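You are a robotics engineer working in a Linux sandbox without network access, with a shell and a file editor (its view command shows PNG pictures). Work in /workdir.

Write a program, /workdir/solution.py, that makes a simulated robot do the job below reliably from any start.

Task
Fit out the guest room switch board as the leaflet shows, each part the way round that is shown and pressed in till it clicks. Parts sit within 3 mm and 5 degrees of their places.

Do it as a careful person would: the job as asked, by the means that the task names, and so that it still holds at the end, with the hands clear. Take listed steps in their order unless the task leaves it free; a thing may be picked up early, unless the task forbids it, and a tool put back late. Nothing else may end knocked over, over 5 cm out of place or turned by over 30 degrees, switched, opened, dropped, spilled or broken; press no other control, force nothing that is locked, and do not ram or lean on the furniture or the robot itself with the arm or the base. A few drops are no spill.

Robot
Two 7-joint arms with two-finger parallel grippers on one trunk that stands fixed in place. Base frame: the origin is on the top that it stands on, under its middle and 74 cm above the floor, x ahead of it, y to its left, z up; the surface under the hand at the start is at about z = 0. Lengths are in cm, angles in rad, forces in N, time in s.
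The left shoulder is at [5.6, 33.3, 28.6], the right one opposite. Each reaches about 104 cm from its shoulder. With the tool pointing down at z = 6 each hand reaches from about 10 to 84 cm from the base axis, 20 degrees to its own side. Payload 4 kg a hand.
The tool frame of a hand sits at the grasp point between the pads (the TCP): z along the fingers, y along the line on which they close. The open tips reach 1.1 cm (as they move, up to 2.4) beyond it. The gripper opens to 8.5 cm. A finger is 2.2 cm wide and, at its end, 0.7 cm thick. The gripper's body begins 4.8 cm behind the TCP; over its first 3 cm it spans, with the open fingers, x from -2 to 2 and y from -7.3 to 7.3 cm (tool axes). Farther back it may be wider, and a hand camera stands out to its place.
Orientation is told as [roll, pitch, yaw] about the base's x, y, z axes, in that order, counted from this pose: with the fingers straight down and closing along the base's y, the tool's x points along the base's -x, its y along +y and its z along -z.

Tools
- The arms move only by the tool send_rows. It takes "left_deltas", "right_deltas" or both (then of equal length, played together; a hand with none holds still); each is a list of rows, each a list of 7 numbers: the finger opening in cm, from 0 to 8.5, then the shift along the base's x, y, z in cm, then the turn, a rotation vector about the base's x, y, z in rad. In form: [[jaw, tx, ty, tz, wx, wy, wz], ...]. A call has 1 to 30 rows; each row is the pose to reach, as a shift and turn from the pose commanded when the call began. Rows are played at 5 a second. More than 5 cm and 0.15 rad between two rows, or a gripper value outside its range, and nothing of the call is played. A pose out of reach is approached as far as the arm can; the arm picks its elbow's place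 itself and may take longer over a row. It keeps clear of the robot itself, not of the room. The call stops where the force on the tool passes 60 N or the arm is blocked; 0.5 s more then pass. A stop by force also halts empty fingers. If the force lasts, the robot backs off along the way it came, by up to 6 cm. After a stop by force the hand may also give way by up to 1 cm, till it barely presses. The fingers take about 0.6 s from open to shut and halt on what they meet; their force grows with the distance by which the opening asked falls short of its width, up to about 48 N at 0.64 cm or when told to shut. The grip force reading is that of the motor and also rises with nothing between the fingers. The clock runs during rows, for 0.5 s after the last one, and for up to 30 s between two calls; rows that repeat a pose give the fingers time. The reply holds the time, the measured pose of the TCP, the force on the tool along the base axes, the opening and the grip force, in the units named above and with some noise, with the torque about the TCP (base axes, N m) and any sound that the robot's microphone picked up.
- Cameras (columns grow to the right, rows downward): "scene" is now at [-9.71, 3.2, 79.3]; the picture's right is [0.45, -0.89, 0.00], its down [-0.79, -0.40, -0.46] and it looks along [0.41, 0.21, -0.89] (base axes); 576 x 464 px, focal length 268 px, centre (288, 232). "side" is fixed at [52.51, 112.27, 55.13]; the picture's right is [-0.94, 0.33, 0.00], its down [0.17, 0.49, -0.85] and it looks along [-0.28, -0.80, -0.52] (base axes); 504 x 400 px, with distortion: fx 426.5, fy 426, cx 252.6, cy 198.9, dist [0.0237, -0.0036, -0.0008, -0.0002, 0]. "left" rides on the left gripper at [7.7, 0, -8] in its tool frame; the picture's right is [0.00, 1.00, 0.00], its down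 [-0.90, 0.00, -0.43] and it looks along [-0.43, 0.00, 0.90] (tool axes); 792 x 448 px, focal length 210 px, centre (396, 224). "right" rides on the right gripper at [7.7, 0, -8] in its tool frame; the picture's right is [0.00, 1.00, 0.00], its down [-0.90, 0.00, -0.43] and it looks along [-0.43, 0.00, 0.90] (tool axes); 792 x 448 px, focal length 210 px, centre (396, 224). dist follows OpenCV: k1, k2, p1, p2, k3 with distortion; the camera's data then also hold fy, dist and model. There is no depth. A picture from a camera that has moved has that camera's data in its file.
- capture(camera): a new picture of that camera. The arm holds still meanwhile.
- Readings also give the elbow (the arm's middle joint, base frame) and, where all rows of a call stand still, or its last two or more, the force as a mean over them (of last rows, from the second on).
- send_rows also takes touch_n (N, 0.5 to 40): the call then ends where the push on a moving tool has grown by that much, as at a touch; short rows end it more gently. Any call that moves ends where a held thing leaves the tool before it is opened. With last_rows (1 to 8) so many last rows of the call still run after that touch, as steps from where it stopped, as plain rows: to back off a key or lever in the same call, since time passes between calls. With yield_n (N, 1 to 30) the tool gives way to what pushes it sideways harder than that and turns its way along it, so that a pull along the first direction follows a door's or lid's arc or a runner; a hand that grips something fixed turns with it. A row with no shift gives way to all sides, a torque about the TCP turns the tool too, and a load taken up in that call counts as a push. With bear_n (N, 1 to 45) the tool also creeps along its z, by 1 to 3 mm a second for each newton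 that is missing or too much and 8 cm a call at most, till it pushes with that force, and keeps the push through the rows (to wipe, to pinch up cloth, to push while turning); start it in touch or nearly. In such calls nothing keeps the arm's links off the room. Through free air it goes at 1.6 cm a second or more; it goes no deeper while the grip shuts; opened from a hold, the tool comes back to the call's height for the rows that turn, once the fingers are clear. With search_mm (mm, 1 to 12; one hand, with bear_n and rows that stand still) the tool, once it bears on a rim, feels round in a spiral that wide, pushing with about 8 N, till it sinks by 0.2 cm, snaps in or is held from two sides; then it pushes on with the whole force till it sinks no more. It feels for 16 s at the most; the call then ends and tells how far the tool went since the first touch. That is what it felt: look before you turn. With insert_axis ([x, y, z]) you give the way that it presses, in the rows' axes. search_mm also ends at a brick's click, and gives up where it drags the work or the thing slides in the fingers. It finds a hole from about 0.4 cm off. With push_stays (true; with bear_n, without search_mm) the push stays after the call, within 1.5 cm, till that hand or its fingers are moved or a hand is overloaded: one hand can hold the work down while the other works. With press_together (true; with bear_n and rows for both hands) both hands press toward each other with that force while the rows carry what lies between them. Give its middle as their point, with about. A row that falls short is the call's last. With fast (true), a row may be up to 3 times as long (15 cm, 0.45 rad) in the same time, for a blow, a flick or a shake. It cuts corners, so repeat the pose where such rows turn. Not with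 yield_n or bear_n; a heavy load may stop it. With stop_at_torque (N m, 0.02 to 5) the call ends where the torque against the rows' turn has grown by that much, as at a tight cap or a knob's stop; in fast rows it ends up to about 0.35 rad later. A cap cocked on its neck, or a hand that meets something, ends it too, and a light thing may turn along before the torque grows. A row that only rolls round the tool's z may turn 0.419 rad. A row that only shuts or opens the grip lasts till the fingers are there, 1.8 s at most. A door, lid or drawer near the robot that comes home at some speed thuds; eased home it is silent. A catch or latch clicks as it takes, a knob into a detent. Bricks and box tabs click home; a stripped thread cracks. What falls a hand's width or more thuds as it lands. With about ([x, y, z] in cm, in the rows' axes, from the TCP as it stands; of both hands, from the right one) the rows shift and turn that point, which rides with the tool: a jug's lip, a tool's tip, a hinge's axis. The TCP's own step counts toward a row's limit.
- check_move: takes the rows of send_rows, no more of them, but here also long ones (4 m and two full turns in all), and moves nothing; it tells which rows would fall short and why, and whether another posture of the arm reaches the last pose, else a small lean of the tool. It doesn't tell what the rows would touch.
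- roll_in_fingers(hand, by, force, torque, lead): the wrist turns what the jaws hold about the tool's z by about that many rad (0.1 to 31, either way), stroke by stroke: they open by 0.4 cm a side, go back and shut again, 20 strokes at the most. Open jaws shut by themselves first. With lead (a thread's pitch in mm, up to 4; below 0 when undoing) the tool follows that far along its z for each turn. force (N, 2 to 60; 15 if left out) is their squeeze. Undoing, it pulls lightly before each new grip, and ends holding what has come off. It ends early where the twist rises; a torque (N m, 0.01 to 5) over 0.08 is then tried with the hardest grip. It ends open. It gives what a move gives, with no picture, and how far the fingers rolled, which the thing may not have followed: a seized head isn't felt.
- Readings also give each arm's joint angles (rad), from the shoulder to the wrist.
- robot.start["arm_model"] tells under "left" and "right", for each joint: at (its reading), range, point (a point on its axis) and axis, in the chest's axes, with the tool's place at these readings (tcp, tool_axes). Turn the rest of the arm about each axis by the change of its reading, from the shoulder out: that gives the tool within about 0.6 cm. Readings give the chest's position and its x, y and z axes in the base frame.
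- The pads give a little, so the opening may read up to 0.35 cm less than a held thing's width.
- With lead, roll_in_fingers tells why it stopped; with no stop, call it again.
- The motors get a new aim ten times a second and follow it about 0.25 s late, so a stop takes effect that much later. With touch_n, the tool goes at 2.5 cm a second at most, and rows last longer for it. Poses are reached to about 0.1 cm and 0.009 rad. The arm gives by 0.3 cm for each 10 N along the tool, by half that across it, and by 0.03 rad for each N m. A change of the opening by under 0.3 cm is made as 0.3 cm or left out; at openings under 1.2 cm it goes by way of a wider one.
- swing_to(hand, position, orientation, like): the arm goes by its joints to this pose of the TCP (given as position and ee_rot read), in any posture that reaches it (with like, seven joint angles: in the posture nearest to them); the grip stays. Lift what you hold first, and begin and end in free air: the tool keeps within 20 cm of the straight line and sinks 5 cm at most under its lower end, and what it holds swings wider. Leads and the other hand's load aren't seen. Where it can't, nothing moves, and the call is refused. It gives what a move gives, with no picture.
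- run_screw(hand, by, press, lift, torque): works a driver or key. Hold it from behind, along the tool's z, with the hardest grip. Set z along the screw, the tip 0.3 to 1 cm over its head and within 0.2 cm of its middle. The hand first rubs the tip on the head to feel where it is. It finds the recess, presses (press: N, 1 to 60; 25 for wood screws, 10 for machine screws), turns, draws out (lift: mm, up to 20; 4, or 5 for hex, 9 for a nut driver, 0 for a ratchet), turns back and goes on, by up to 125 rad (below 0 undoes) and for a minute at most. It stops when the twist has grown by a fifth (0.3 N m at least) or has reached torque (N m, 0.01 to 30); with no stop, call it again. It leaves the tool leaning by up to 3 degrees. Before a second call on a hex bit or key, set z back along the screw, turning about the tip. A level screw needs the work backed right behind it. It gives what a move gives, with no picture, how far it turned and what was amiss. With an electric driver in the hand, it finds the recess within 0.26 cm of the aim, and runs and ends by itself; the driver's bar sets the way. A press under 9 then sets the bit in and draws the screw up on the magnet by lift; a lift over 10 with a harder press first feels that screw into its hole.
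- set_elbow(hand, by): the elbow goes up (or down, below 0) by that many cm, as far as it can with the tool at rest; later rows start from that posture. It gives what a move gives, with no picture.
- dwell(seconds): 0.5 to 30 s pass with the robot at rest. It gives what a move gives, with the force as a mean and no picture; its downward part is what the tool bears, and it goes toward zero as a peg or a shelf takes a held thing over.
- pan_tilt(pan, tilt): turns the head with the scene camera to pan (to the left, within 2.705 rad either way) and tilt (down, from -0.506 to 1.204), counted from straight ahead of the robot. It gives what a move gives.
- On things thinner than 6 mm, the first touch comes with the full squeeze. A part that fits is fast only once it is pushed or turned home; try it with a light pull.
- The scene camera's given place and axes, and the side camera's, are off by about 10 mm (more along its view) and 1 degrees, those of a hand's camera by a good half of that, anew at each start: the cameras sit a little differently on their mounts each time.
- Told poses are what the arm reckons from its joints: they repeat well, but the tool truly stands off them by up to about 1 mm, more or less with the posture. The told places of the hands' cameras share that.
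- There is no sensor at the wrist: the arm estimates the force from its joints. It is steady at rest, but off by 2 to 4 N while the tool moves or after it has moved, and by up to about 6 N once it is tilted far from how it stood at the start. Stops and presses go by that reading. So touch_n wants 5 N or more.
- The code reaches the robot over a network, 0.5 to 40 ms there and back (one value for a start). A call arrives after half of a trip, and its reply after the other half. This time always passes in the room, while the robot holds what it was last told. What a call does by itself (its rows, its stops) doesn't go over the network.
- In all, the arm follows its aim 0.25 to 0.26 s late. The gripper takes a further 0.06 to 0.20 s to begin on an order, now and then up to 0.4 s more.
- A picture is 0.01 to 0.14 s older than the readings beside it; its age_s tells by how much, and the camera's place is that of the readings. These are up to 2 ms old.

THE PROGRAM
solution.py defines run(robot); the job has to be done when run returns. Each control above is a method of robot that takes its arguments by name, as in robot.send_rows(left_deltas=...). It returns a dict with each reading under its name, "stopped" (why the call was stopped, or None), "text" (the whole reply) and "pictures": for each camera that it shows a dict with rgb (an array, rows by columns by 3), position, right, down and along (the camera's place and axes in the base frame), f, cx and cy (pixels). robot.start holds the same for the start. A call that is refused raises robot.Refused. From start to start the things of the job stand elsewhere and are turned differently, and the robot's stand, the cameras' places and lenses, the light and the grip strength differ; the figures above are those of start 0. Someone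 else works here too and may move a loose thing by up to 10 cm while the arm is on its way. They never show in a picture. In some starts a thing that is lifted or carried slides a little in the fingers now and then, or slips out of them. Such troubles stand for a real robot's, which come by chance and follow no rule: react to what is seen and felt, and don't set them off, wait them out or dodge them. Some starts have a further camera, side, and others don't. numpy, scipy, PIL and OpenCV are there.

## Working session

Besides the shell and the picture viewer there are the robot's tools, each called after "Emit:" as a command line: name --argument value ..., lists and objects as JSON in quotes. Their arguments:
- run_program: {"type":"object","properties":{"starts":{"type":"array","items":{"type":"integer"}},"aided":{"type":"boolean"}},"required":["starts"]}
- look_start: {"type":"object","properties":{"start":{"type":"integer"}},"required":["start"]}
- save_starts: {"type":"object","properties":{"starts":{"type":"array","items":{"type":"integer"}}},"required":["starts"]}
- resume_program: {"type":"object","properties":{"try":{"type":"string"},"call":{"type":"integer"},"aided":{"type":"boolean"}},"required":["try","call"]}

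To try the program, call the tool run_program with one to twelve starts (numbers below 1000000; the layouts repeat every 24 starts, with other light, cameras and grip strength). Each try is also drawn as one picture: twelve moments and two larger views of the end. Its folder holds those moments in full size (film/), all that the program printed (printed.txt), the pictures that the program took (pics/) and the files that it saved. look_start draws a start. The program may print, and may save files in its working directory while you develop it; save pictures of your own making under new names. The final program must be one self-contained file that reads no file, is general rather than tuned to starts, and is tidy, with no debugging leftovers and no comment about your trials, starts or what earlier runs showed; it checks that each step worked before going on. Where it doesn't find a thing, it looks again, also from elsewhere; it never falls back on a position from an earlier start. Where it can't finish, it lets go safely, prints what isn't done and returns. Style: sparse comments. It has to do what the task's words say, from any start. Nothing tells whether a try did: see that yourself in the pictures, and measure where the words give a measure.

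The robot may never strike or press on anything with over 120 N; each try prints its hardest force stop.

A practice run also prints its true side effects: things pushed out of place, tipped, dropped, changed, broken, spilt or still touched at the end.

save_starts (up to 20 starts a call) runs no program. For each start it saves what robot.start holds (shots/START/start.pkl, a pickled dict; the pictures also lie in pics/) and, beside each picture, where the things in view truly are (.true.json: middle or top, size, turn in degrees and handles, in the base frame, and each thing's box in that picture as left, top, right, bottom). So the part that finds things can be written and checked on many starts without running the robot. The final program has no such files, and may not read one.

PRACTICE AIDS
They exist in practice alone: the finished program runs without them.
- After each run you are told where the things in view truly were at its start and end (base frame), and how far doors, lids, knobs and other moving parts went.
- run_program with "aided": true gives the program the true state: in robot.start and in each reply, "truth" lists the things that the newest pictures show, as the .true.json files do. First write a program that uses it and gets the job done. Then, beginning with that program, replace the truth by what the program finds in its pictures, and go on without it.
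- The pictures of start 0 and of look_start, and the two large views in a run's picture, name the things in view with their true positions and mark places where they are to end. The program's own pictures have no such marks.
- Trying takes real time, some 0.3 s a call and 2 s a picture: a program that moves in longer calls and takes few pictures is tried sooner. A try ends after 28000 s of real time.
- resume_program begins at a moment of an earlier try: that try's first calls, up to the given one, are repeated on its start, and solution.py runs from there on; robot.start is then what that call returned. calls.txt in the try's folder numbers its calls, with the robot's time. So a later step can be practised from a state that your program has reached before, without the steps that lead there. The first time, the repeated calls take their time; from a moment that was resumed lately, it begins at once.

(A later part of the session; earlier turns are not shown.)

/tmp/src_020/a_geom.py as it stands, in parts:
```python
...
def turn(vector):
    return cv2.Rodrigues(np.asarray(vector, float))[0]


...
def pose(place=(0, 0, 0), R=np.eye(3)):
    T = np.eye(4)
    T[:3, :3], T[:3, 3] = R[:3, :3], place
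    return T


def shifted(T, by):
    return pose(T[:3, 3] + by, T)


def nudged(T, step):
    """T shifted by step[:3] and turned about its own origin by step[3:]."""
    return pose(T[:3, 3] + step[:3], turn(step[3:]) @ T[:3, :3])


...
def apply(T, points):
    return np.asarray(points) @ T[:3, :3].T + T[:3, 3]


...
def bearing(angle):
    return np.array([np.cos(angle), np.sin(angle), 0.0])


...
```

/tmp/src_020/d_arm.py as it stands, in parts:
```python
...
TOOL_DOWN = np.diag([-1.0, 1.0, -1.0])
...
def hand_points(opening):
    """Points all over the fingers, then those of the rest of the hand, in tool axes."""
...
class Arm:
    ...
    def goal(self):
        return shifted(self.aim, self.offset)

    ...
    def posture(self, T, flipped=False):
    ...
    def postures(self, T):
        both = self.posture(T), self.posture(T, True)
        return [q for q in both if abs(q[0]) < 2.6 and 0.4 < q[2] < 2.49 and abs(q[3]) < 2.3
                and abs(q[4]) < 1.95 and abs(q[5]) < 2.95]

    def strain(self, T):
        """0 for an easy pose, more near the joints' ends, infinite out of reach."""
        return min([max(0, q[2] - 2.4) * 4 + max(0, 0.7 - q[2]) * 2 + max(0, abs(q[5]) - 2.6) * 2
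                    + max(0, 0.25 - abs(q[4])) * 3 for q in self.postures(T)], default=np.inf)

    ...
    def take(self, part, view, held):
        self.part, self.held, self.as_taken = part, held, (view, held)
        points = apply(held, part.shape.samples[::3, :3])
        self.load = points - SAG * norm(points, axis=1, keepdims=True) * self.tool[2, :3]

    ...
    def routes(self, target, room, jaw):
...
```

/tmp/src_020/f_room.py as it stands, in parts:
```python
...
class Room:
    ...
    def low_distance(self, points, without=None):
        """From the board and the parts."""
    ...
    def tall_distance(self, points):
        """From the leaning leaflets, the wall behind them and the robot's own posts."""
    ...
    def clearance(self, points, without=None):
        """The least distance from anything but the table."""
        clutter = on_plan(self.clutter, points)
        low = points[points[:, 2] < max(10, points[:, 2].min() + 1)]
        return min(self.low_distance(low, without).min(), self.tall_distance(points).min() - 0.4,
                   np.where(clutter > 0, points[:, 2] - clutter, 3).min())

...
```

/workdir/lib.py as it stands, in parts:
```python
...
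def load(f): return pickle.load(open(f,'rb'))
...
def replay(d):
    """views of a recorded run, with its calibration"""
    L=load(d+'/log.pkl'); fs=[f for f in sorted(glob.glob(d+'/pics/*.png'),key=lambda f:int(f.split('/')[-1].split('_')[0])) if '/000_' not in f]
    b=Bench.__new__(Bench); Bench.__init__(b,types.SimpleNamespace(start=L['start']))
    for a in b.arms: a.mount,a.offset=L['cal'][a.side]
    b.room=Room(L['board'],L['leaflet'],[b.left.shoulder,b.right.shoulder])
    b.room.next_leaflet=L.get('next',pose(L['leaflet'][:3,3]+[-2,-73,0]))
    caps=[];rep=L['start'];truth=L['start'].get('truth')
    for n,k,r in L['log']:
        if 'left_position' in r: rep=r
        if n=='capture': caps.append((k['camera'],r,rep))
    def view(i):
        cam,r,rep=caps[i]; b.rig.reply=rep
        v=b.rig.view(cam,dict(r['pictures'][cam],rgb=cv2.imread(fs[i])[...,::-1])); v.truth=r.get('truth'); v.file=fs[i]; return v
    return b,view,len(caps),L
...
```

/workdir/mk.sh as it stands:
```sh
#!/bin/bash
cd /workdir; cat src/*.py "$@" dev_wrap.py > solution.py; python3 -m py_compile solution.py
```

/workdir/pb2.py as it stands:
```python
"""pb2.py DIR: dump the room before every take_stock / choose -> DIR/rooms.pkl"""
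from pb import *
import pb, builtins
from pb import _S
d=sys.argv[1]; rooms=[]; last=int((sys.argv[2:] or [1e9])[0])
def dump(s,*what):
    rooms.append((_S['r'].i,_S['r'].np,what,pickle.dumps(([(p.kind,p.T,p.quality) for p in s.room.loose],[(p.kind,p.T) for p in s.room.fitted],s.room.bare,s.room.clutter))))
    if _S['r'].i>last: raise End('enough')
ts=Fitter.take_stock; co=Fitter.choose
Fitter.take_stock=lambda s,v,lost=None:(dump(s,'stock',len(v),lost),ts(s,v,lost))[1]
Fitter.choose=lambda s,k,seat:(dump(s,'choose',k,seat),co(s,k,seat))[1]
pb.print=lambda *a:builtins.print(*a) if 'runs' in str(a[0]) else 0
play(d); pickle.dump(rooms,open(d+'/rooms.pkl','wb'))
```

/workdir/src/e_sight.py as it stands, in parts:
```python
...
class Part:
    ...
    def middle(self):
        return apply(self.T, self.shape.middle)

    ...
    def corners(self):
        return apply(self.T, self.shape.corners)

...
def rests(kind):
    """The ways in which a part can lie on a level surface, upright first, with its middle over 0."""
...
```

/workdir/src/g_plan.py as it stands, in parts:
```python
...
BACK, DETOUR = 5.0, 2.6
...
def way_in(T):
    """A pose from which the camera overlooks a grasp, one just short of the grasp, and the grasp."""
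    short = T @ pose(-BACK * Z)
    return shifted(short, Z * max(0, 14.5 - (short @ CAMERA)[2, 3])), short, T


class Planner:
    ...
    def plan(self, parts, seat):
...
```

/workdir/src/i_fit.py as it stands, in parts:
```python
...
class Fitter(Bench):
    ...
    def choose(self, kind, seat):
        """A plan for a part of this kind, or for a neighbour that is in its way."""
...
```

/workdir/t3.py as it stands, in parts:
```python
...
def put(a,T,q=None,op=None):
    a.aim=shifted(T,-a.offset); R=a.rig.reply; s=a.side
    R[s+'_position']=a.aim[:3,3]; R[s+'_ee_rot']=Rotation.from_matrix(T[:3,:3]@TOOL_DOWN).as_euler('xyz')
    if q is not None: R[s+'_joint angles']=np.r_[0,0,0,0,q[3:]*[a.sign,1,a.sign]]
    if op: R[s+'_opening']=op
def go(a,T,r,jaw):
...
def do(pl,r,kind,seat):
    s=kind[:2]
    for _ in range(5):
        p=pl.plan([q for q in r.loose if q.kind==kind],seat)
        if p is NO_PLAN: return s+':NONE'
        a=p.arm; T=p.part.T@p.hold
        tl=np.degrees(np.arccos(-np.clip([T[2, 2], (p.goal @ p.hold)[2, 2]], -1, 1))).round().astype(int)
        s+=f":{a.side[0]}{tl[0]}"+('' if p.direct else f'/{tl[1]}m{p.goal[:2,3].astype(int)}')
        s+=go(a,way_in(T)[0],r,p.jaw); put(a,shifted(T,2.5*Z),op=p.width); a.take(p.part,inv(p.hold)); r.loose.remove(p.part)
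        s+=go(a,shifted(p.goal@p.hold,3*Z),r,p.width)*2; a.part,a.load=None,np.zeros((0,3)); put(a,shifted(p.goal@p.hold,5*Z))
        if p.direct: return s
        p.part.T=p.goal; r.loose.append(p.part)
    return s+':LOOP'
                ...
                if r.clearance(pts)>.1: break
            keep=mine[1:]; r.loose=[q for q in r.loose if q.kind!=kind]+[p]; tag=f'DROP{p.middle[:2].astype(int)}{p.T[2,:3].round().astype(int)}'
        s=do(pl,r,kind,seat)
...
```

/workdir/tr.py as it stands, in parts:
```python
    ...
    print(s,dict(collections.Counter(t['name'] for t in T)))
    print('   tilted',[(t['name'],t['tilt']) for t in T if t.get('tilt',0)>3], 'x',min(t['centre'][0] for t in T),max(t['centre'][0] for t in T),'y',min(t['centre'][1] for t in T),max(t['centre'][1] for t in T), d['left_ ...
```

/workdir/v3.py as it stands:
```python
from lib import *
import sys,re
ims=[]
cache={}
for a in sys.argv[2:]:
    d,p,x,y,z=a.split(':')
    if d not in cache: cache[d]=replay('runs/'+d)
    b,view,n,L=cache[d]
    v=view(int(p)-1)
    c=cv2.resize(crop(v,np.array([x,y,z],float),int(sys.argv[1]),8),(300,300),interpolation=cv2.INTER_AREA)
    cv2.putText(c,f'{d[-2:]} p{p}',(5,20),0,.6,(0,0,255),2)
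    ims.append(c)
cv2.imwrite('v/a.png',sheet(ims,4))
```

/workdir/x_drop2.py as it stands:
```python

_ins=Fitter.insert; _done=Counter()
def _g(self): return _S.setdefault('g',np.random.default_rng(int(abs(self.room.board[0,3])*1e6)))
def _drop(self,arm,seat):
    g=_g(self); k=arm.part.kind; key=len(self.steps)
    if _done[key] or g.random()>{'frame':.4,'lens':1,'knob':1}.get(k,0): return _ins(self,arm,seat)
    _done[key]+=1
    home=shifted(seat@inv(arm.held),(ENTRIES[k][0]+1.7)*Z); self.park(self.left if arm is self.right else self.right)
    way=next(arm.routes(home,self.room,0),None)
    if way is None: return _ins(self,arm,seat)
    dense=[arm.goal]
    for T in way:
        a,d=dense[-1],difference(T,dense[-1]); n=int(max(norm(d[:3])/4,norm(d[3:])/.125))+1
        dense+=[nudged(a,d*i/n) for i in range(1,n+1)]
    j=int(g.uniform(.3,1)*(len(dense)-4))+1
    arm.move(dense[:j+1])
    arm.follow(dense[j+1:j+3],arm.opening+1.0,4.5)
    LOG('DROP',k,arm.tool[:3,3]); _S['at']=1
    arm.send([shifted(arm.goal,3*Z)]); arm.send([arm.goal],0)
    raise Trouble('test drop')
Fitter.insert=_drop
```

```bash
cd /workdir && grep -c used_spots src/g_plan.py src/i_fit.py && cat > t4.py <<'E'
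"""t4.py SEED [p_drop]: planner + router on all stored layouts, with moved and dropped parts"""
from lib import *
import lib,time,os,sys
st=Counter(); lib.LOG=lambda *a: st.update([a[0].strip()])
seed=int(sys.argv[1]); pd=float((sys.argv[2:] or [0])[0])
_route=Arm.route
def route(s,stops,*a): s.q1=stops[-1]; return _route(s,stops,*a)
Arm.route=route
def put(a,T,q=None,op=None):
    a.aim=shifted(T,-a.offset); R=a.rig.reply; s=a.side
    R[s+'_position']=a.aim[:3,3]; R[s+'_ee_rot']=Rotation.from_matrix(T[:3,:3]@TOOL_DOWN).as_euler('xyz')
    if q is not None: R[s+'_joint angles']=np.r_[0,0,0,0,q[3:]*[a.sign,1,a.sign]]
    if op: R[s+'_opening']=op
def go(a,T,r,jaw):
    w=next(a.routes(T,r,jaw),None); st['go']+=1
    if w is None: st['FAIL']+=1; a.q1=(a.postures(T)+[a.posture(T)])[0]
    put(a,T,a.q1,jaw); return '' if w else '!'
def do(F,r,kind,seat):
    s=kind[:3]; F.planner.used_spots.clear()
    for _ in range(8):
        try: p=F.choose(kind,seat)
        except Trouble: return s+':NONE'
        a=p.arm; T=p.part.T@p.hold
        tl=np.degrees(np.arccos(-np.clip([T[2, 2], (p.goal @ p.hold)[2, 2]], -1, 1))).round().astype(int)
        s+=f":{a.side[0]}{tl[0]}"+('' if p.direct else f'/{tl[1]}m{p.goal[:2,3].astype(int)}')+(p.part.kind if p.part.kind!=kind else '')
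        s+=go(a,way_in(T)[0],r,p.jaw); put(a,shifted(T,2.5*Z),op=p.width); a.take(p.part,None,inv(p.hold)); r.loose.remove(p.part)
        s+=go(a,shifted(p.goal@p.hold,3*Z),r,p.width)*2; a.part,a.load=None,np.zeros((0,3)); put(a,shifted(p.goal@p.hold,5*Z))
        if p.direct: return s
        st['moves']+=1
        p.part.T=p.goal; r.loose.append(p.part); F.planner.used_spots.append(p.part.middle)
        p.part.T=shifted(p.part.T,-min(p.part.T[2,3],*p.part.corners[:,2])*Z)
    return s+':LOOP'
def free(r,p,old,gap):
    pts=apply(p.T,p.shape.samples[:,:3])
    return r.clearance(pts,old)>gap and pts[:,0].min()>-2 and pts[:,1].max()<84
for f in sorted(glob.glob('rooms/*.pkl'))[seed%2::2]:
    lay=int(f[6:-4]); rng=np.random.default_rng([seed,lay])
    if sys.argv[3:] and lay!=int(sys.argv[3]): continue
    d,bare,clutter,P=load(f); b,view,n,L=replay(d)
    b.rig.reply=dict(L['start']); r=b.room; r.bare,r.clutter=bare,clutter
    r.loose=[Part('neon' if k=='rocker' and T[2,2]<.5 else k,T,q) for k,T,q in P]
    F=Fitter(b.rig.robot); F.room=r; F.planner=pl=Planner(r,b.arms); out=[]; t=time.time()
    for kind,seat in F.steps:
        seat=r.board@seat; tag=''
        mine=[p for p in r.loose if p.kind==kind]; u=rng.random()
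        if not mine: continue
        if kind!='frame' and u<pd*(.3 if kind=='rocker' else 1):
            while 1:
                at=mine[0].middle+rng.random()*(seat[:3,3]-mine[0].middle)+rng.normal(0,5,3)
                p=Part(kind,pose(at*[1,1,0],turn(Z*rng.uniform(0,7)))@rests(kind)[rng.integers(len(rests(kind)))],.8)
                if free(r,p,mine[0],.1): break
            keep=mine[1:]; r.loose=[q for q in r.loose if q.kind!=kind]+[p]; tag=f'DROP{p.middle[:2].astype(int)}{p.T[2,:3].round().astype(int)}'
        elif pd and u>.6:
            for _ in range(50):
                p=Part(kind,nudged(mine[0].T,np.r_[rng.uniform(3,10)*bearing(rng.uniform(0,7)),0,0,rng.normal(0,.4)]),.8)
                if free(r,p,mine[0],1): mine[0].T=p.T; break
        s=do(F,r,kind,seat)
        if tag: r.loose=[q for q in r.loose if q.kind!=kind]+keep; st['drops']+=1
        r.fitted.append(Part(kind,seat))
        if '!' in s or 'NONE' in s or 'LOOP' in s or s.count(':')>3+2*bool(tag): out.append(tag+s)
    print(lay,r.board[:2,3].round(),round(time.time()-t),' '.join(out),flush=True)
print(dict(st))
E
export OMP_NUM_THREADS=1 OPENBLAS_NUM_THREADS=1; (timeout 560 python3 t4.py 0 > /tmp/t4_0.txt 2>&1 &  timeout 560 python3 t4.py 1 > /tmp/t4_1.txt 2>&1; wait); cat /tmp/t4_0.txt /tmp/t4_1.txt | cut -c1-250
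```

```text
src/g_plan.py:2
src/i_fit.py:2
0 [30. 22.] 10 
10 [30. 32.] 11 
12 [30. 32.] 18 
14 [30. 22.] 5 
16 [30. 32.] 21 
18 [30. 32.] 15 
2 [30. 22.] 5 
22 [25. 17.] 13 
3 [30. 27.] 15 
5 [25. 17.] 20 
7 [30. 27.] 14 car:r0/0m[16  7]:r35/55m[10 15]!!:r14
9 [30. 32.] 17 
{'go': 560, 'moves': 52, 'detour': 18, 'FAIL': 1}
1 [30. 32.] 15 
11 [30. 32.] 9 car:r49/41m[14 14]!:l14
13 [30. 22.] 24 
15 [25. 37.] 24 
17 [30. 32.] 17 
19 [30. 32.] 15 
21 [30. 32.] 10 
23 [30. 22.] 16 
4 [30. 32.] 12 
6 [30. 22.] 14 
8 [30. 22.] 8 
{'go': 508, 'moves': 45, 'detour': 12, 'FAIL': 1}
```

```bash
cd /workdir && export OMP_NUM_THREADS=1 OPENBLAS_NUM_THREADS=1; ( (for s in 2 4 6; do python3 t4.py $s .4; done) > /tmp/t4_0.txt 2>&1 &  (for s in 3 5 7; do python3 t4.py $s .4; done) > /tmp/t4_1.txt 2>&1; wait); cat /tmp/t4_0.txt /tmp/t4_1.txt | grep ":" | cut -c1-250
```

```text
Still running in the background as job /tmp/bash_jobs.1000/55238b951dd8 (pid 7062).
```

```bash
cd /workdir; for i in $(seq 56); do [ -f /tmp/bash_jobs.1000/55238b951dd8/rc ] && break; sleep 10; done; cat /tmp/t4_0.txt /tmp/t4_1.txt | grep ":" | cut -c1-250; pgrep -f t4.py | wc -l
```

```text
10 [30. 32.] 80 DROP[20 40][ 0  0 -1]len:NONE
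14 [30. 22.] 42 DROP[26 48][ 0  0 -1]fus:r56/42m[ 1 17]!!:r42/40m[16  9]:r0
16 [30. 32.] 34 DROP[14 16][ 0  0 -1]aer:r56/42m[ 5 16]!:r42/40m[13 14]:r0
18 [30. 32.] 58 DROP[20 39][ 0  0 -1]car:NONE
{'go': 672, 'moves': 110, 'detour': 39, 'drops': 64, 'FAIL': 2}
10 [30. 32.] 36 DROP[21 30][ 0  0 -1]len:NONE
18 [30. 32.] 29 DROP[16 54][ 0  0 -1]aer:r56/49m[10 13]!!:l35/40m[30  8]:r0
2 [30. 22.] 74 DROP[37 52][ 0  0 -1]neo:r45/56m[12 15]!!:r42/40m[37  2]:l0
7 [30. 27.] 47 DROP[16 15][ 0  0 -1]car:r0/0m[17  7]:r35/55m[ 9 15]:r42/48m[41 10]!:r14
{'go': 686, 'moves': 116, 'drops': 59, 'detour': 33, 'FAIL': 3}
5 [25. 17.] 68 DROP[35 37][ 0  0 -1]reg:r35/46m[ 0 17]:r35/40m[10 14]!!:r0
{'go': 686, 'moves': 115, 'drops': 66, 'detour': 34, 'FAIL': 1}
11 [30. 32.] 36 car:r49/41m[15 12]!:l14
15 [25. 37.] 47 DROP[15 44][0 0 1]kno:NONE
23 [30. 22.] 53 DROP[13 15][ 0  0 -1]reg:r0/0m[18 -5]:r42/39m[ 2 16]:r35/40m[56  0]!!:r0
{'go': 602, 'moves': 93, 'drops': 46, 'detour': 29, 'FAIL': 2}
{'go': 566, 'moves': 74, 'detour': 16, 'drops': 46}
11 [30. 32.] 27 car:r42/48m[16  7]!!!:l14
6 [30. 22.] 44 roc:r7/7m[13 13]!:r0
{'go': 638, 'moves': 110, 'drops': 60, 'detour': 26, 'FAIL': 3}
0
```

```bash
cd /workdir && ./mk.sh x_drop2.py && rm -rf /tmp/src_021 && cp -r src /tmp/src_021
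```

```text
(no output)
```

Emit:
run_program --starts '[28,31,32,33,35,37]' --aided true

```text
start 28: the program ran to its end; ended at 1489 s after 1097 calls; force stops 0; side effects: none; picture: runs/021_start28/film.png
truly, at the start (base frame, cm): neon indicator middle [35.4, 78.9, 1.2], turned 118.0 degrees; rocker switch middle [50.2, 71.3, 1.4], turned -116.0 degrees; rocker switch middle [19.3, 37.1, 1.4], turned -78.0 degrees; rocker switch middle [23.6, 62.1, 1.4], turned -110.0 degrees; rocker switch middle [37.8, 54.6, 1.4], turned -163.0 degrees; rocker switch middle [6.5, 72.4, 1.4], turned 159.0 degrees; rocker switch middle [37.4, 70.8, 1.4], turned 150.0 degrees; rocker switch middle [12.4, 45.5, 1.4], turned 176.0 degrees; rocker switch middle [48.5, 64.6, 1.4], turned -161.0 degrees; grey fuse holder middle [27.1, 55.0, 1.4], turned -50.0 degrees; fan regulator middle [46.3, 35.7, 1.8], turned -7.0 degrees; blue chime switch middle [7.2, 50.1, 1.4], turned 32.0 degrees; three-pin outlet middle [47.6, 47.4, 1.4], turned -124.0 degrees; black aerial outlet middle [19.3, 68.8, 1.4], turned -120.0 degrees; three-pin outlet middle [45.1, 25.0, 1.4], turned 4.0 degrees; brown fan knob middle [17.0, 24.3, 0.7], turned 134.0 degrees
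truly, at the end (base frame, cm): neon indicator middle [33.7, 41.8, 3.7], turned 90.0 degrees; rocker switch middle [33.7, 34.4, 3.4], turned -90.0 degrees; rocker switch middle [33.7, 39.3, 3.4], turned -90.0 degrees; rocker switch middle [33.6, 27.1, 3.4], turned -90.0 degrees; rocker switch middle [33.6, 22.2, 3.4], turned -90.0 degrees; rocker switch middle [33.6, 32.0, 3.4], turned -90.0 degrees; rocker switch middle [33.6, 24.6, 3.4], turned -90.0 degrees; rocker switch middle [33.7, 36.9, 3.4], turned -90.0 degrees; rocker switch middle [33.6, 29.5, 3.4], turned -90.0 degrees; grey fuse holder middle [26.5, 41.8, 3.4], turned -90.0 degrees; fan regulator middle [26.4, 38.1, 3.8], turned -90.0 degrees; blue chime switch middle [26.5, 34.4, 3.4], turned -90.0 degrees; three-pin outlet middle [26.4, 23.4, 3.4], turned -90.0 degrees; black aerial outlet middle [26.4, 27.1, 3.4], turned -90.0 degrees; three-pin outlet middle [26.4, 30.8, 3.4], turned -90.0 degrees; brown fan knob middle [17.0, 24.3, 0.7], turned 134.0 degrees
rocker: the fingers did not close on it
aerial: stopped in row 9 (left hand): the held thing left the tool; the commanded pose is now the measured one
lens: test drop
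lens: it does not go in
lens: it has shifted too far in the fingers
lens: it does not go in
lens: it has shifted too far in the fingers
Stopped: the lens could not be fitted. Not fitted: lens, knob, frame.

start 31: the program ran to its end; ended at 1037 s after 787 calls; force stops 0; side effects: none; picture: runs/021_start31/film.png
truly, at the start (base frame, cm): neon indicator middle [26.0, 46.7, 1.2], turned -32.0 degrees; rocker switch middle [35.9, 44.3, 1.4], turned -161.0 degrees; rocker switch middle [28.2, 71.1, 1.4], turned -43.0 degrees; rocker switch middle [17.0, 40.5, 1.4], turned -122.0 degrees; rocker switch middle [17.1, 49.7, 1.4], turned 129.0 degrees; rocker switch middle [35.0, 50.8, 1.4], turned -55.0 degrees; rocker switch middle [43.4, 47.9, 1.4], turned 147.0 degrees; rocker switch middle [9.2, 56.5, 1.4], turned -96.0 degrees; rocker switch middle [18.2, 59.2, 1.4], turned -21.0 degrees; grey fuse holder middle [31.2, 63.7, 1.4], turned 28.0 degrees; fan regulator middle [44.5, 35.5, 1.8], turned -175.0 degrees; blue chime switch middle [50.1, 65.8, 1.4], turned 164.0 degrees; three-pin outlet middle [47.6, 57.2, 1.4], turned 26.0 degrees; black aerial outlet middle [15.6, 26.9, 1.4], turned 113.0 degrees; three-pin outlet middle [43.7, 19.5, 1.4], turned -41.0 degrees; brown fan knob middle [36.9, 3.7, 0.7], turned -3.0 degrees
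truly, at the end (base frame, cm): neon indicator middle [33.7, 36.8, 3.7], turned -90.0 degrees; rocker switch middle [33.6, 31.9, 3.4], turned -90.0 degrees; rocker switch middle [33.6, 24.5, 3.4], turned -90.0 degrees; rocker switch middle [33.6, 34.3, 3.4], turned -90.0 degrees; rocker switch middle [33.6, 29.4, 3.4], turned -90.0 degrees; rocker switch middle [33.6, 19.6, 3.4], turned -90.0 degrees; rocker switch middle [33.6, 17.2, 3.4], turned -90.0 degrees; rocker switch middle [33.6, 22.1, 3.4], turned -90.0 degrees; rocker switch middle [33.6, 27.0, 3.4], turned -90.0 degrees; grey fuse holder middle [26.4, 36.8, 3.4], turned 90.0 degrees; fan regulator middle [26.4, 33.1, 3.8], turned -90.0 degrees; blue chime switch middle [26.4, 29.4, 3.4], turned -90.0 degrees; three-pin outlet middle [26.4, 18.4, 3.4], turned -90.0 degrees; black aerial outlet middle [26.4, 22.1, 3.4], turned 90.0 degrees; three-pin outlet middle [26.4, 25.8, 3.4], turned -90.0 degrees; brown fan knob middle [26.4, 33.1, 5.5], turned -24.0 degrees
lens: test drop
knob: test drop
frame: test drop

start 32: the program ran to its end; ended at 1357 s after 976 calls; force stops 0; side effects: none; picture: runs/021_start32/film.png
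truly, at the start (base frame, cm): neon indicator middle [20.2, 56.7, 1.2], turned -19.0 degrees; rocker switch middle [33.1, 59.0, 1.4], turned -134.0 degrees; rocker switch middle [15.0, 38.6, 1.4], turned -6.0 degrees; rocker switch middle [24.2, 42.1, 1.4], turned 92.0 degrees; rocker switch middle [40.2, 60.3, 1.4], turned 74.0 degrees; rocker switch middle [38.8, 41.5, 1.4], turned 120.0 degrees; rocker switch middle [52.6, 68.4, 1.4], turned -7.0 degrees; rocker switch middle [43.5, 25.2, 1.4], turned 70.0 degrees; rocker switch middle [14.4, 28.9, 1.4], turned -29.0 degrees; grey fuse holder middle [35.2, 52.9, 1.4], turned -118.0 degrees; fan regulator middle [40.0, 6.7, 1.8], turned 173.0 degrees; blue chime switch middle [26.5, 51.0, 1.4], turned -161.0 degrees; three-pin outlet middle [45.9, 33.2, 1.4], turned 148.0 degrees; black aerial outlet middle [50.4, 55.8, 1.4], turned -179.0 degrees; three-pin outlet middle [46.7, 18.2, 1.4], turned 84.0 degrees; brown fan knob middle [19.7, 13.2, 0.7], turned 47.0 degrees
truly, at the end (base frame, cm): neon indicator middle [33.6, 31.8, 3.7], turned -90.0 degrees; rocker switch middle [33.6, 19.5, 3.4], turned -90.0 degrees; rocker switch middle [33.6, 29.3, 3.4], turned -90.0 degrees; rocker switch middle [33.6, 26.9, 3.4], turned -90.0 degrees; rocker switch middle [33.6, 17.1, 3.4], turned -90.0 degrees; rocker switch middle [33.6, 14.6, 3.4], turned -90.0 degrees; rocker switch middle [33.6, 22.0, 3.4], turned -90.0 degrees; rocker switch middle [33.6, 12.2, 3.4], turned -90.0 degrees; rocker switch middle [33.6, 24.4, 3.4], turned -90.0 degrees; grey fuse holder middle [26.4, 31.8, 3.4], turned 90.0 degrees; fan regulator middle [26.4, 28.1, 3.8], turned -90.0 degrees; blue chime switch middle [26.4, 24.4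, 3.4], turned -90.0 degrees; three-pin outlet middle [26.4, 13.4, 3.4], turned -90.0 degrees; black aerial outlet middle [26.4, 17.1, 3.4], turned -90.0 degrees; three-pin outlet middle [26.4, 20.8, 3.4], turned -90.0 degrees; brown fan knob middle [26.4, 28.1, 5.5], turned 11.0 degrees
neon: stopped in row 2 (left hand): the held thing left the tool; the commanded pose is now the measured one
outlet: stopped in row 4 (left hand): the held thing left the tool; the commanded pose is now the measured one
carrier: stopped in row 23 (left hand): the held thing left the tool; the commanded pose is now the measured one
lens: test drop
knob: test drop
frame: test drop

start 33: the program ran to its end; ended at 1044 s after 801 calls; force stops 0; side effects: none; picture: runs/021_start33/film.png
truly, at the start (base frame, cm): neon indicator middle [28.8, 56.8, 1.2], turned 8.0 degrees; rocker switch middle [26.5, 67.4, 1.4], turned -66.0 degrees; rocker switch middle [46.8, 59.0, 1.4], turned -155.0 degrees; rocker switch middle [7.6, 43.3, 1.4], turned -51.0 degrees; rocker switch middle [46.7, 72.0, 1.4], turned -124.0 degrees; rocker switch middle [38.8, 49.7, 1.4], turned -14.0 degrees; rocker switch middle [21.7, 49.9, 1.4], turned 14.0 degrees; rocker switch middle [22.0, 80.5, 1.4], turned -19.0 degrees; rocker switch middle [34.4, 59.7, 1.4], turned -88.0 degrees; grey fuse holder middle [19.0, 66.6, 1.4], turned 59.0 degrees; fan regulator middle [41.0, 33.7, 1.8], turned -107.0 degrees; blue chime switch middle [14.5, 43.9, 1.4], turned -164.0 degrees; three-pin outlet middle [45.5, 44.6, 1.4], turned 96.0 degrees; black aerial outlet middle [10.9, 62.3, 1.4], turned 173.0 degrees; three-pin outlet middle [46.5, 25.8, 1.4], turned -150.0 degrees; brown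 fan knob middle [15.2, 29.8, 0.7], turned -1.0 degrees
truly, at the end (base frame, cm): neon indicator middle [33.7, 41.8, 3.7], turned -90.0 degrees; rocker switch middle [33.6, 24.6, 3.4], turned -90.0 degrees; rocker switch middle [33.6, 22.2, 3.4], turned -90.0 degrees; rocker switch middle [33.7, 39.3, 3.4], turned -90.0 degrees; rocker switch middle [33.6, 29.5, 3.4], turned -90.0 degrees; rocker switch middle [33.6, 32.0, 3.4], turned -90.0 degrees; rocker switch middle [33.7, 36.9, 3.4], turned -90.0 degrees; rocker switch middle [33.6, 34.4, 3.4], turned -90.0 degrees; rocker switch middle [33.6, 27.1, 3.4], turned -90.0 degrees; grey fuse holder middle [26.5, 41.8, 3.4], turned 90.0 degrees; fan regulator middle [26.4, 38.1, 3.8], turned -90.0 degrees; blue chime switch middle [26.5, 34.4, 3.4], turned -90.0 degrees; three-pin outlet middle [26.4, 23.4, 3.4], turned -90.0 degrees; black aerial outlet middle [26.4, 27.1, 3.4], turned 90.0 degrees; three-pin outlet middle [26.4, 30.8, 3.4], turned -90.0 degrees; brown fan knob middle [26.4, 38.1, 5.5], turned -137.0 degrees
lens: test drop
knob: test drop
frame: test drop

start 35: the program ran to its end; ended at 1342 s after 930 calls; force stops 0; side effects: none; picture: runs/021_start35/film.png
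truly, at the start (base frame, cm): neon indicator middle [40.2, 43.7, 1.2], turned -18.0 degrees; rocker switch middle [18.9, 49.6, 1.4], turned 145.0 degrees; rocker switch middle [27.0, 61.3, 1.4], turned -134.0 degrees; rocker switch middle [26.6, 85.5, 1.4], turned -10.0 degrees; rocker switch middle [14.6, 77.9, 1.4], turned -153.0 degrees; rocker switch middle [44.3, 56.0, 1.4], turned 173.0 degrees; rocker switch middle [3.7, 53.8, 1.4], turned 96.0 degrees; rocker switch middle [29.1, 53.1, 1.4], turned -53.0 degrees; rocker switch middle [43.7, 34.4, 1.4], turned 164.0 degrees; grey fuse holder middle [21.1, 67.3, 1.4], turned -99.0 degrees; fan regulator middle [41.8, 63.6, 1.8], turned -49.0 degrees; blue chime switch middle [37.4, 73.9, 1.4], turned 0.0 degrees; three-pin outlet middle [18.1, 41.1, 1.4], turned 12.0 degrees; black aerial outlet middle [51.2, 69.8, 1.4], turned 180.0 degrees; three-pin outlet middle [46.0, 20.5, 1.4], turned -78.0 degrees; brown fan knob middle [5.4, 22.7, 0.7], turned 171.0 degrees
truly, at the end (base frame, cm): neon indicator middle [33.7, 41.8, 3.7], turned -90.0 degrees; rocker switch middle [33.7, 39.3, 3.4], turned -90.0 degrees; rocker switch middle [33.6, 29.5, 3.4], turned -90.0 degrees; rocker switch middle [33.7, 34.4, 3.4], turned -90.0 degrees; rocker switch middle [33.7, 32.0, 3.4], turned -90.0 degrees; rocker switch middle [33.6, 24.6, 3.4], turned -90.0 degrees; rocker switch middle [33.7, 36.9, 3.4], turned -90.0 degrees; rocker switch middle [33.6, 27.1, 3.4], turned -90.0 degrees; rocker switch middle [33.6, 22.2, 3.4], turned -90.0 degrees; grey fuse holder middle [26.5, 41.8, 3.4], turned -90.0 degrees; fan regulator middle [26.4, 38.1, 3.8], turned -90.0 degrees; blue chime switch middle [26.4, 34.4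, 3.4], turned -90.0 degrees; three-pin outlet middle [26.4, 23.4, 3.4], turned -90.0 degrees; black aerial outlet middle [26.4, 27.1, 3.4], turned 90.0 degrees; three-pin outlet middle [26.4, 30.8, 3.4], turned -90.0 degrees; brown fan knob middle [12.6, 35.8, 0.7], turned 13.0 degrees
lens: test drop
lens: the fingers met something on the way down
knob: test drop
knob: there is no way to take hold of it
knob: there is no way to take hold of it
knob: there is no way to take hold of it
knob: there is no way to take hold of it
knob: there is no way to take hold of it
knob: there is no way to take hold of it
knob: there is no way to take hold of it
knob: there is no way to take hold of it
knob: there is no way to take hold of it
knob: there is no way to take hold of it
knob: there is no way to take hold of it
knob: there is no way to take hold of it
knob: there is no way to take hold of it
knob: there is no way to take hold of it
knob: there is no way to take hold of it
knob: there is no way to take hold of it
knob: there is no way to take hold of it
knob: there is no way to take hold of it
knob: there is no way to take hold of it
knob: there is no way to take hold of it
knob: there is no way to take hold of it
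knob: there is no way to take hold of it
knob: there is no way to take hold of it
Stopped: the knob could not be fitted. Not fitted: knob, frame.

start 37: the program ran to its end; ended at 1562 s after 1012 calls; force stops 0; side effects: none; picture: runs/021_start37/film.png
truly, at the start (base frame, cm): neon indicator middle [33.2, 66.0, 1.2], turned -111.0 degrees; rocker switch middle [3.9, 57.0, 1.4], turned -106.0 degrees; rocker switch middle [52.9, 53.3, 1.4], turned -176.0 degrees; rocker switch middle [16.8, 34.3, 1.4], turned -168.0 degrees; rocker switch middle [45.1, 32.5, 1.4], turned -164.0 degrees; rocker switch middle [15.8, 42.4, 1.4], turned -103.0 degrees; rocker switch middle [5.6, 44.3, 1.4], turned -135.0 degrees; rocker switch middle [19.6, 65.7, 1.4], turned -97.0 degrees; rocker switch middle [40.2, 53.6, 1.4], turned 31.0 degrees; grey fuse holder middle [31.0, 47.2, 1.4], turned 150.0 degrees; fan regulator middle [8.8, 11.0, 1.8], turned 162.0 degrees; blue chime switch middle [15.3, 55.6, 1.4], turned 126.0 degrees; three-pin outlet middle [42.1, 67.9, 1.4], turned -156.0 degrees; black aerial outlet middle [44.6, 21.0, 1.4], turned -21.0 degrees; three-pin outlet middle [46.2, 41.1, 1.4], turned -175.0 degrees; brown fan knob middle [46.8, 6.7, 0.7], turned -164.0 degrees
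truly, at the end (base frame, cm): neon indicator middle [33.7, 31.8, 3.7], turned -90.0 degrees; rocker switch middle [33.6, 19.5, 3.4], turned -90.0 degrees; rocker switch middle [33.6, 17.1, 3.4], turned -90.0 degrees; rocker switch middle [33.6, 26.9, 3.4], turned -91.0 degrees; rocker switch middle [33.6, 12.2, 3.4], turned -90.0 degrees; rocker switch middle [33.6, 24.4, 3.4], turned -90.0 degrees; rocker switch middle [33.6, 29.3, 3.4], turned -90.0 degrees; rocker switch middle [33.6, 22.0, 3.4], turned -90.0 degrees; rocker switch middle [33.6, 14.6, 3.4], turned -90.0 degrees; grey fuse holder middle [26.4, 31.8, 3.4], turned 90.0 degrees; fan regulator middle [26.4, 28.1, 3.8], turned -90.0 degrees; blue chime switch middle [26.4, 24.4, 3.4], turned -90.0 degrees; three-pin outlet middle [26.4, 13.4, 3.4], turned -90.0 degrees; black aerial outlet middle [26.4, 17.1, 3.4], turned 90.0 degrees; three-pin outlet middle [26.4, 20.8, 3.4], turned -90.0 degrees; brown fan knob middle [26.4, 28.1, 5.5], turned -157.0 degrees
lens: stopped in row 22 (right hand): the arm was blocked (hand on the other arm); the commanded pose is now the measured one
lens: test drop
knob: test drop
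frame: test drop
```

```bash
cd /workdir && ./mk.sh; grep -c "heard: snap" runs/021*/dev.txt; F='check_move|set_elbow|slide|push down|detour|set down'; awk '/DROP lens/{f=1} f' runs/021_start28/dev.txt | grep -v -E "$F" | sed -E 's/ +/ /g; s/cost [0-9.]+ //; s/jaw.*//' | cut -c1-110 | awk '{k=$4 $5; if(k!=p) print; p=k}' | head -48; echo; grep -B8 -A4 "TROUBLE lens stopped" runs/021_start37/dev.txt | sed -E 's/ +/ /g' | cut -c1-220
```

```text
runs/021_start28/dev.txt:16
runs/021_start31/dev.txt:19
runs/021_start32/dev.txt:19
runs/021_start33/dev.txt:19
runs/021_start35/dev.txt:17
runs/021_start37/dev.txt:19
[566 p101 705s] DROP lens [28.16 38.15 10.66]
[568 p101 707s] TROUBLE lens test drop
[570 p101 709s] search lens [27.93 38.48 2.5 ]
[584 p104 735s] new lens [19.44 34.24 0.56] [-0. -0. -1.] 0.47
[584 p104 735s] PLAN lens right [14. 14.] at [19.44 34.24 0.56] tilt [7. 7.] 
[590 p105 758s] hover [ 0. -0.05 0. 0. 0. 0. ] q 0.75 
[593 p106 762s] grasped op 0.114 off [ 0.25 -0. 0.01] ag 0.562
[603 p106 772s] PLAN lens right [30.52 7.28] at [14. 14. 0.56] tilt [56. 34.] 
[609 p107 806s] hover [-0.18 0.15 0. 0. 0. -0. ] q 0.674 
[612 p108 810s] grasped op 0.084 off [-0.03 -0. -0.03] ag 0.733
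[625 p108 827s] PLAN lens right [37. 14.] at [31. 7. 0.74] tilt [56. 34.] 
[630 p109 838s] gone lens [31. 7. 0.74]
[630 p109 838s] new lens [31.52 5.83 0.74] [-1. 0. 0.] 0.692
[630 p109 838s] PLAN lens right [22. 10.] at [31.52 5.83 0.74] tilt [56. 34.] 
[633 p110 844s] hover [ 0.05 0. 0. -0. -0. 0.07] q 0.739 
[636 p111 849s] grasped op 0.024 off [ 0.05 -0. 0.11] ag 0.529
[648 p111 865s] PLAN lens left direct at [22. 10. 0.56] tilt [7. 7.] 
[653 p112 877s] hover [ 0.16 -0.12 0. 0. 0. 0. ] q 0.457 
[656 p113 881s] grasped op -0.256 off [ 0.01 -0. 0.04] ag 0.0
[663 p114 888s] push False 1.06/0 0.64/-1 0.63/13 side [ 0.02 -0.07] [-1.3 -2.3]
[732 p124 932s] TROUBLE lens it does not go in
[741 p124 941s] PLAN lens left direct at [22.16 9.88 0.56] tilt [7. 7.] 
[747 p125 952s] hover [ 0.03 -0.1 0. 0. 0. 0. ] q 0.467 
[750 p126 956s] grasped op -0.256 off [ 0. -0. -0.02] ag 0.0
[757 p127 964s] push False 1.08/0 0.70/3 0.70/16 side [ 0.06 -0.01] [-2.7 -1. ]
[773 p130 973s] TROUBLE lens it has shifted too far in the fingers
[783 p130 983s] PLAN lens left direct at [22.18 9.78 0.56] tilt [7. 7.] 
[786 p131 986s] gone lens [22.18 9.78 0.56]
[786 p131 986s] new lens [22.02 9.33 0.74] [ 1. 0. -0.] 0.467
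[786 p131 986s] PLAN lens right [23.72 0.52] at [22.02 9.33 0.74] tilt [0. 0.] 
[793 p132 1005s] hover [-0.16 0.02 0. -0. -0. -0.11] q 0.565 
[796 p133 1009s] grasped op -0.286 off [ 0. -0. -0.03] ag 0.0
[806 p133 1018s] PLAN lens left [25. 6.] at [24. 1. 0.74] tilt [56. 34.] 
[815 p134 1040s] hover [ 0.19 -0.05 0. 0. 0. -0. ] q 0.478 
[818 p135 1044s] grasped op -0.286 off [ 0.02 -0. 0.04] ag 0.727
[830 p135 1060s] PLAN lens left direct at [25. 6. 0.56] tilt [0. 0.] 
[836 p136 1072s] hover [ 0.2 -0.13 0. 0. 0. 0. ] q 0.511 
[839 p137 1076s] grasped op -0.286 off [ 0. -0. 0.05] ag 0.0
[846 p138 1083s] push False 1.03/0 0.64/3 0.64/12 side [ 0.04 -0.02] [-2.4 0.2]
[910 p148 1123s] TROUBLE lens it does not go in
[921 p148 1134s] PLAN lens left direct at [25.2 5.87 0.56] tilt [7. 7.] 
[927 p149 1149s] hover [ 0.27 0.66 0.74 0.64 1.94 -2. ] q 0.556 
[927 p149 1149s] PLAN lens left [18. -3.] at [25.41 5.98 0.74] tilt [42. 48.] 
[930 p150 1164s] hover [-0.11 -0.41 -0.74 -1.12 1.26 -1.12] q 0.565 
[930 p150 1164s] PLAN lens left direct at [25.36 6.12 0.56] tilt [7. 7.] 
[933 p151 1168s] hover [ 0.09 0.39 0.74 1.31 1.14 -1.31] q 0.556 
[933 p151 1168s] PLAN lens left [18. -3.] at [25.38 5.96 0.74] tilt [42. 48.] 
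[936 p152 1184s] hover [-0.07 -0.13 0. -0. 0. -0.04] q 0.565 

[520 p91 632s] detour
[524 p91 642s] < set_elbow right hand out of reach, approached as far as the arm can: row 1
[526 p92 643s] slide 0.0 0.662
[534 p92 649s] < send_rows heard: snap
[534 p92 649s] push True 1.31/0 0.99/0 0.78/4 0.65/7 0.49/11 0.48/17 0.21/19 0.02/21 side [ 0.06 -0.04] [ 1.1 -5.8]
[539 p93 653s] seated 0.031 0.526 [2.14]
[539 p93 653s] PLAN lens right direct cost 0.761 at [14.29 24.64 0.56] tilt [7. 7.] jaw 2.886
[541 p93 659s] < send_rows stopped in row 22 (right hand): the arm was blocked (hand on the other arm); the commanded pose is now the measured one
[541 p93 659s] TROUBLE lens stopped in row 22 (right hand): the arm was blocked (hand on the other arm); the commanded pose is now the measured one
[542 p93 660s] PLAN lens right direct cost 0.761 at [14.29 24.64 0.56] tilt [7. 7.] jaw 2.886
[546 p93 668s] < set_elbow right hand out of reach, approached as far as the arm can: row 1
[548 p94 670s] hover [ 0.16 -0.05 0. 0. 0. 0. ] q 0.804 
[551 p95 674s] grasped op 0.084 off [ 0.07 -0. -0.02] ag 0.688
```

```bash
cd /workdir && cat > t12.py <<'E'
from lib import *
b,view,n,L=replay('runs/021_start37')
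for i in (538,539,540,541):
    nme,k,r=L['log'][i]
    if 'left_position' in r: print(i+1,nme,r['right_position'],r['right_ee_rot'],r['right_ft_force'],r['right_opening'],r['right_elbow'],r['right_joint angles'])
r=L['log'][540][2]; b.rig.reply=r; a=b.right
print(r['left_elbow'],r['left_joint angles'])
P=np.vstack(hand_points(round(a.opening,1))); Q=apply(a.tool,P); d=b.room.tall_distance(Q)
for j in np.argsort(d)[:4]: print(d[j].round(2),P[j],Q[j])
print(np.array(L['log'][540][1]['right_deltas'])[17:].round(2))
E
python3 t12.py; grep -h -o "blocked ([a-z ']*)" runs/0[12]*/dev.txt | sort | uniq -c; python3 v3.py 22 021_start28:109:31.5:5.8:.7 021_start28:110:31.5:5.8:.7 021_start28:112:22.16:9.9:.6 021_start28:125:22.16:9.9:.6 021_start28:131:22:9.4:.6 021_start28:132:22:9.4:.6 021_start28:149:25.4:6:.6 021_start28:150:25.4:6:.6
```

```text
541 send_rows [13.28, 55.26, 28.0] [-1.171, 0.159, -2.869] [-2.2, -2.3, 2.3] 2.83 [5.9, 1.71, 52.4] [1.592, 0.96, 0.529, 1.124, 1.236, -0.644, -2.82]
542 send_rows [13.27, 55.16, 33.96] [-1.176, 0.171, -2.869] [-3.2, -7.4, 4.1] 2.97 [5.8, -0.0, 54.71] [1.597, 0.894, 0.553, 1.065, 1.403, -0.646, -3.002]
[8.3, 36.7, 70.41] [-0.89, 0.096, 0.438, 2.096, -0.01, 0.988, 0.866]
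0.15 [ -5.244  -1.66  -26.   ] [12.846 30.94  38.58 ]
0.27 [ -4.29   -1.358 -22.   ] [13.072 34.707 36.919]
0.81 [ -4.269   1.423 -22.   ] [13.774 33.779 34.393]
0.86 [ -4.29   -1.358 -19.   ] [12.506 37.418 35.766]
[[ 2.89 -8.47 24.3  16.53  0.98  0.73 -0.9 ]
 [ 2.89 -6.94 24.37 16.71  1.    0.74 -0.99]
 [ 2.89 -5.35 23.96 16.33  1.01  0.74 -1.1 ]
 [ 2.89 -3.77 23.55 15.96  1.02  0.73 -1.2 ]
 [ 2.89 -2.33 22.65 15.46  1.02  0.72 -1.3 ]
 [ 2.89 -0.9  21.75 14.96  1.01  0.71 -1.41]]
      1 blocked (hand on something outside)
      2 blocked (hand on the other arm)
```

View /workdir/v/a.png

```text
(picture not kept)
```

```bash
cd /workdir
awk '/DROP knob/{f=1} f' runs/021_start35/dev.txt | grep -v -E "check_move|set_elbow" | cut -c1-140 | head -8; cat > t13.py <<'E'
from lib import *
import sys,time
d,bare,clutter,P=load('rooms/11.pkl'); b,view,n,L=replay(d); b.rig.reply=dict(L['start']); r=b.room; r.bare,r.clutter=bare,clutter
F=Fitter(b.rig.robot); r.fitted=[Part(k,r.board@s) for k,s in F.steps[:-2]]; seat=r.board@F.steps[-2][1]
part=Part('knob',pose([12.6,35.8,0]),.8); r.loose=[Part(*p) for p in P if p[0]=='frame']+[part]
pl=Planner(r,b.arms); print(pl.plan([part],seat).cost, r.clutter[25:50,110:140].max())
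rows=[]
for holds in (moving_holds,rough_holds):
  for c,hold,w,end in holds(part):
    T=part.T@hold
    for a in b.arms:
        poses=*way_in(T),shifted(T,BACK*Z); s=max(a.strain(P) for P in poses)
        if s<np.inf:
            f,h=hand_points(round(w+.7,1)); H=np.vstack([apply(P,h) for P in poses])
            g=[r.low_distance(apply(T,f),part).min(),r.tall_distance(apply(T,f)).min()-.4,r.low_distance(H,part).min()-.5,r.tall_distance(H).min()-.9]
            j=r.tall_distance(H).argmin()
            rows.append((min(g),a.side,np.round(g,2),T[:3,2].round(2),h[j%len(h)].round(1),j//len(h),H[j].round(1)))
for x in sorted(rows,key=lambda x:-x[0])[:6]: print(*x[1:])
E
python3 t13.py; python3 - <<'E'
import cv2,glob
fs=sorted(glob.glob('/workdir/runs/021_start35/pics/*.png'),key=lambda f:int(f.split('/')[-1].split('_')[0]))
import numpy as np
cv2.imwrite('/workdir/v/a.png',np.vstack([cv2.imread(f) for f in fs[-6:-4]]))
E
```

```text
[675 p114 913s] DROP knob [26.62 37.83 10.37]
[677 p114 915s] TROUBLE knob test drop
[679 p114 918s] search knob [26.42 38.14  2.5 ]
[690 p117 937s]   new knob [12.55 35.78  0.6 ] [-0. -0. -1.] 0.714
[690 p117 937s] TROUBLE knob there is no way to take hold of it
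[691 p117 943s] search knob [12.55 35.78  0.6 ]
[703 p120 962s]   new knob [12.62 35.79  0.6 ] [-0.  0. -1.] 0.84
[703 p120 962s] TROUBLE knob there is no way to take hold of it
inf 0.0
left [ 3.   -0.11  1.24  2.1 ] [-0.41 -0.72 -0.56] [-2.  -3.  -1.9] 2 [11.  39.   5.6]
left [ 3.   -0.11  0.9   2.1 ] [-0.41 -0.72 -0.56] [-2.  -3.  -1.9] 2 [11.  39.   5.2]
left [ 3.   -0.22  1.33  1.16] [-0.33 -0.58 -0.74] [-2.  -3.  -1.9] 2 [10.5 38.1  5.9]
left [ 3.   -0.22  1.33  1.16] [-0.33 -0.58 -0.74] [-2.  -3.  -1.9] 2 [10.5 38.1  5.5]
left [ 3.   -0.22  1.33  1.16] [-0.33 -0.58 -0.74] [-2.  -3.  -1.9] 2 [10.5 38.1  5.5]
right [ 3.   -0.14 -0.3   0.09] [-0.8   0.21 -0.56] [ 9.9 -2.2 -7.3] 3 [14.  33.1 20.2]
```

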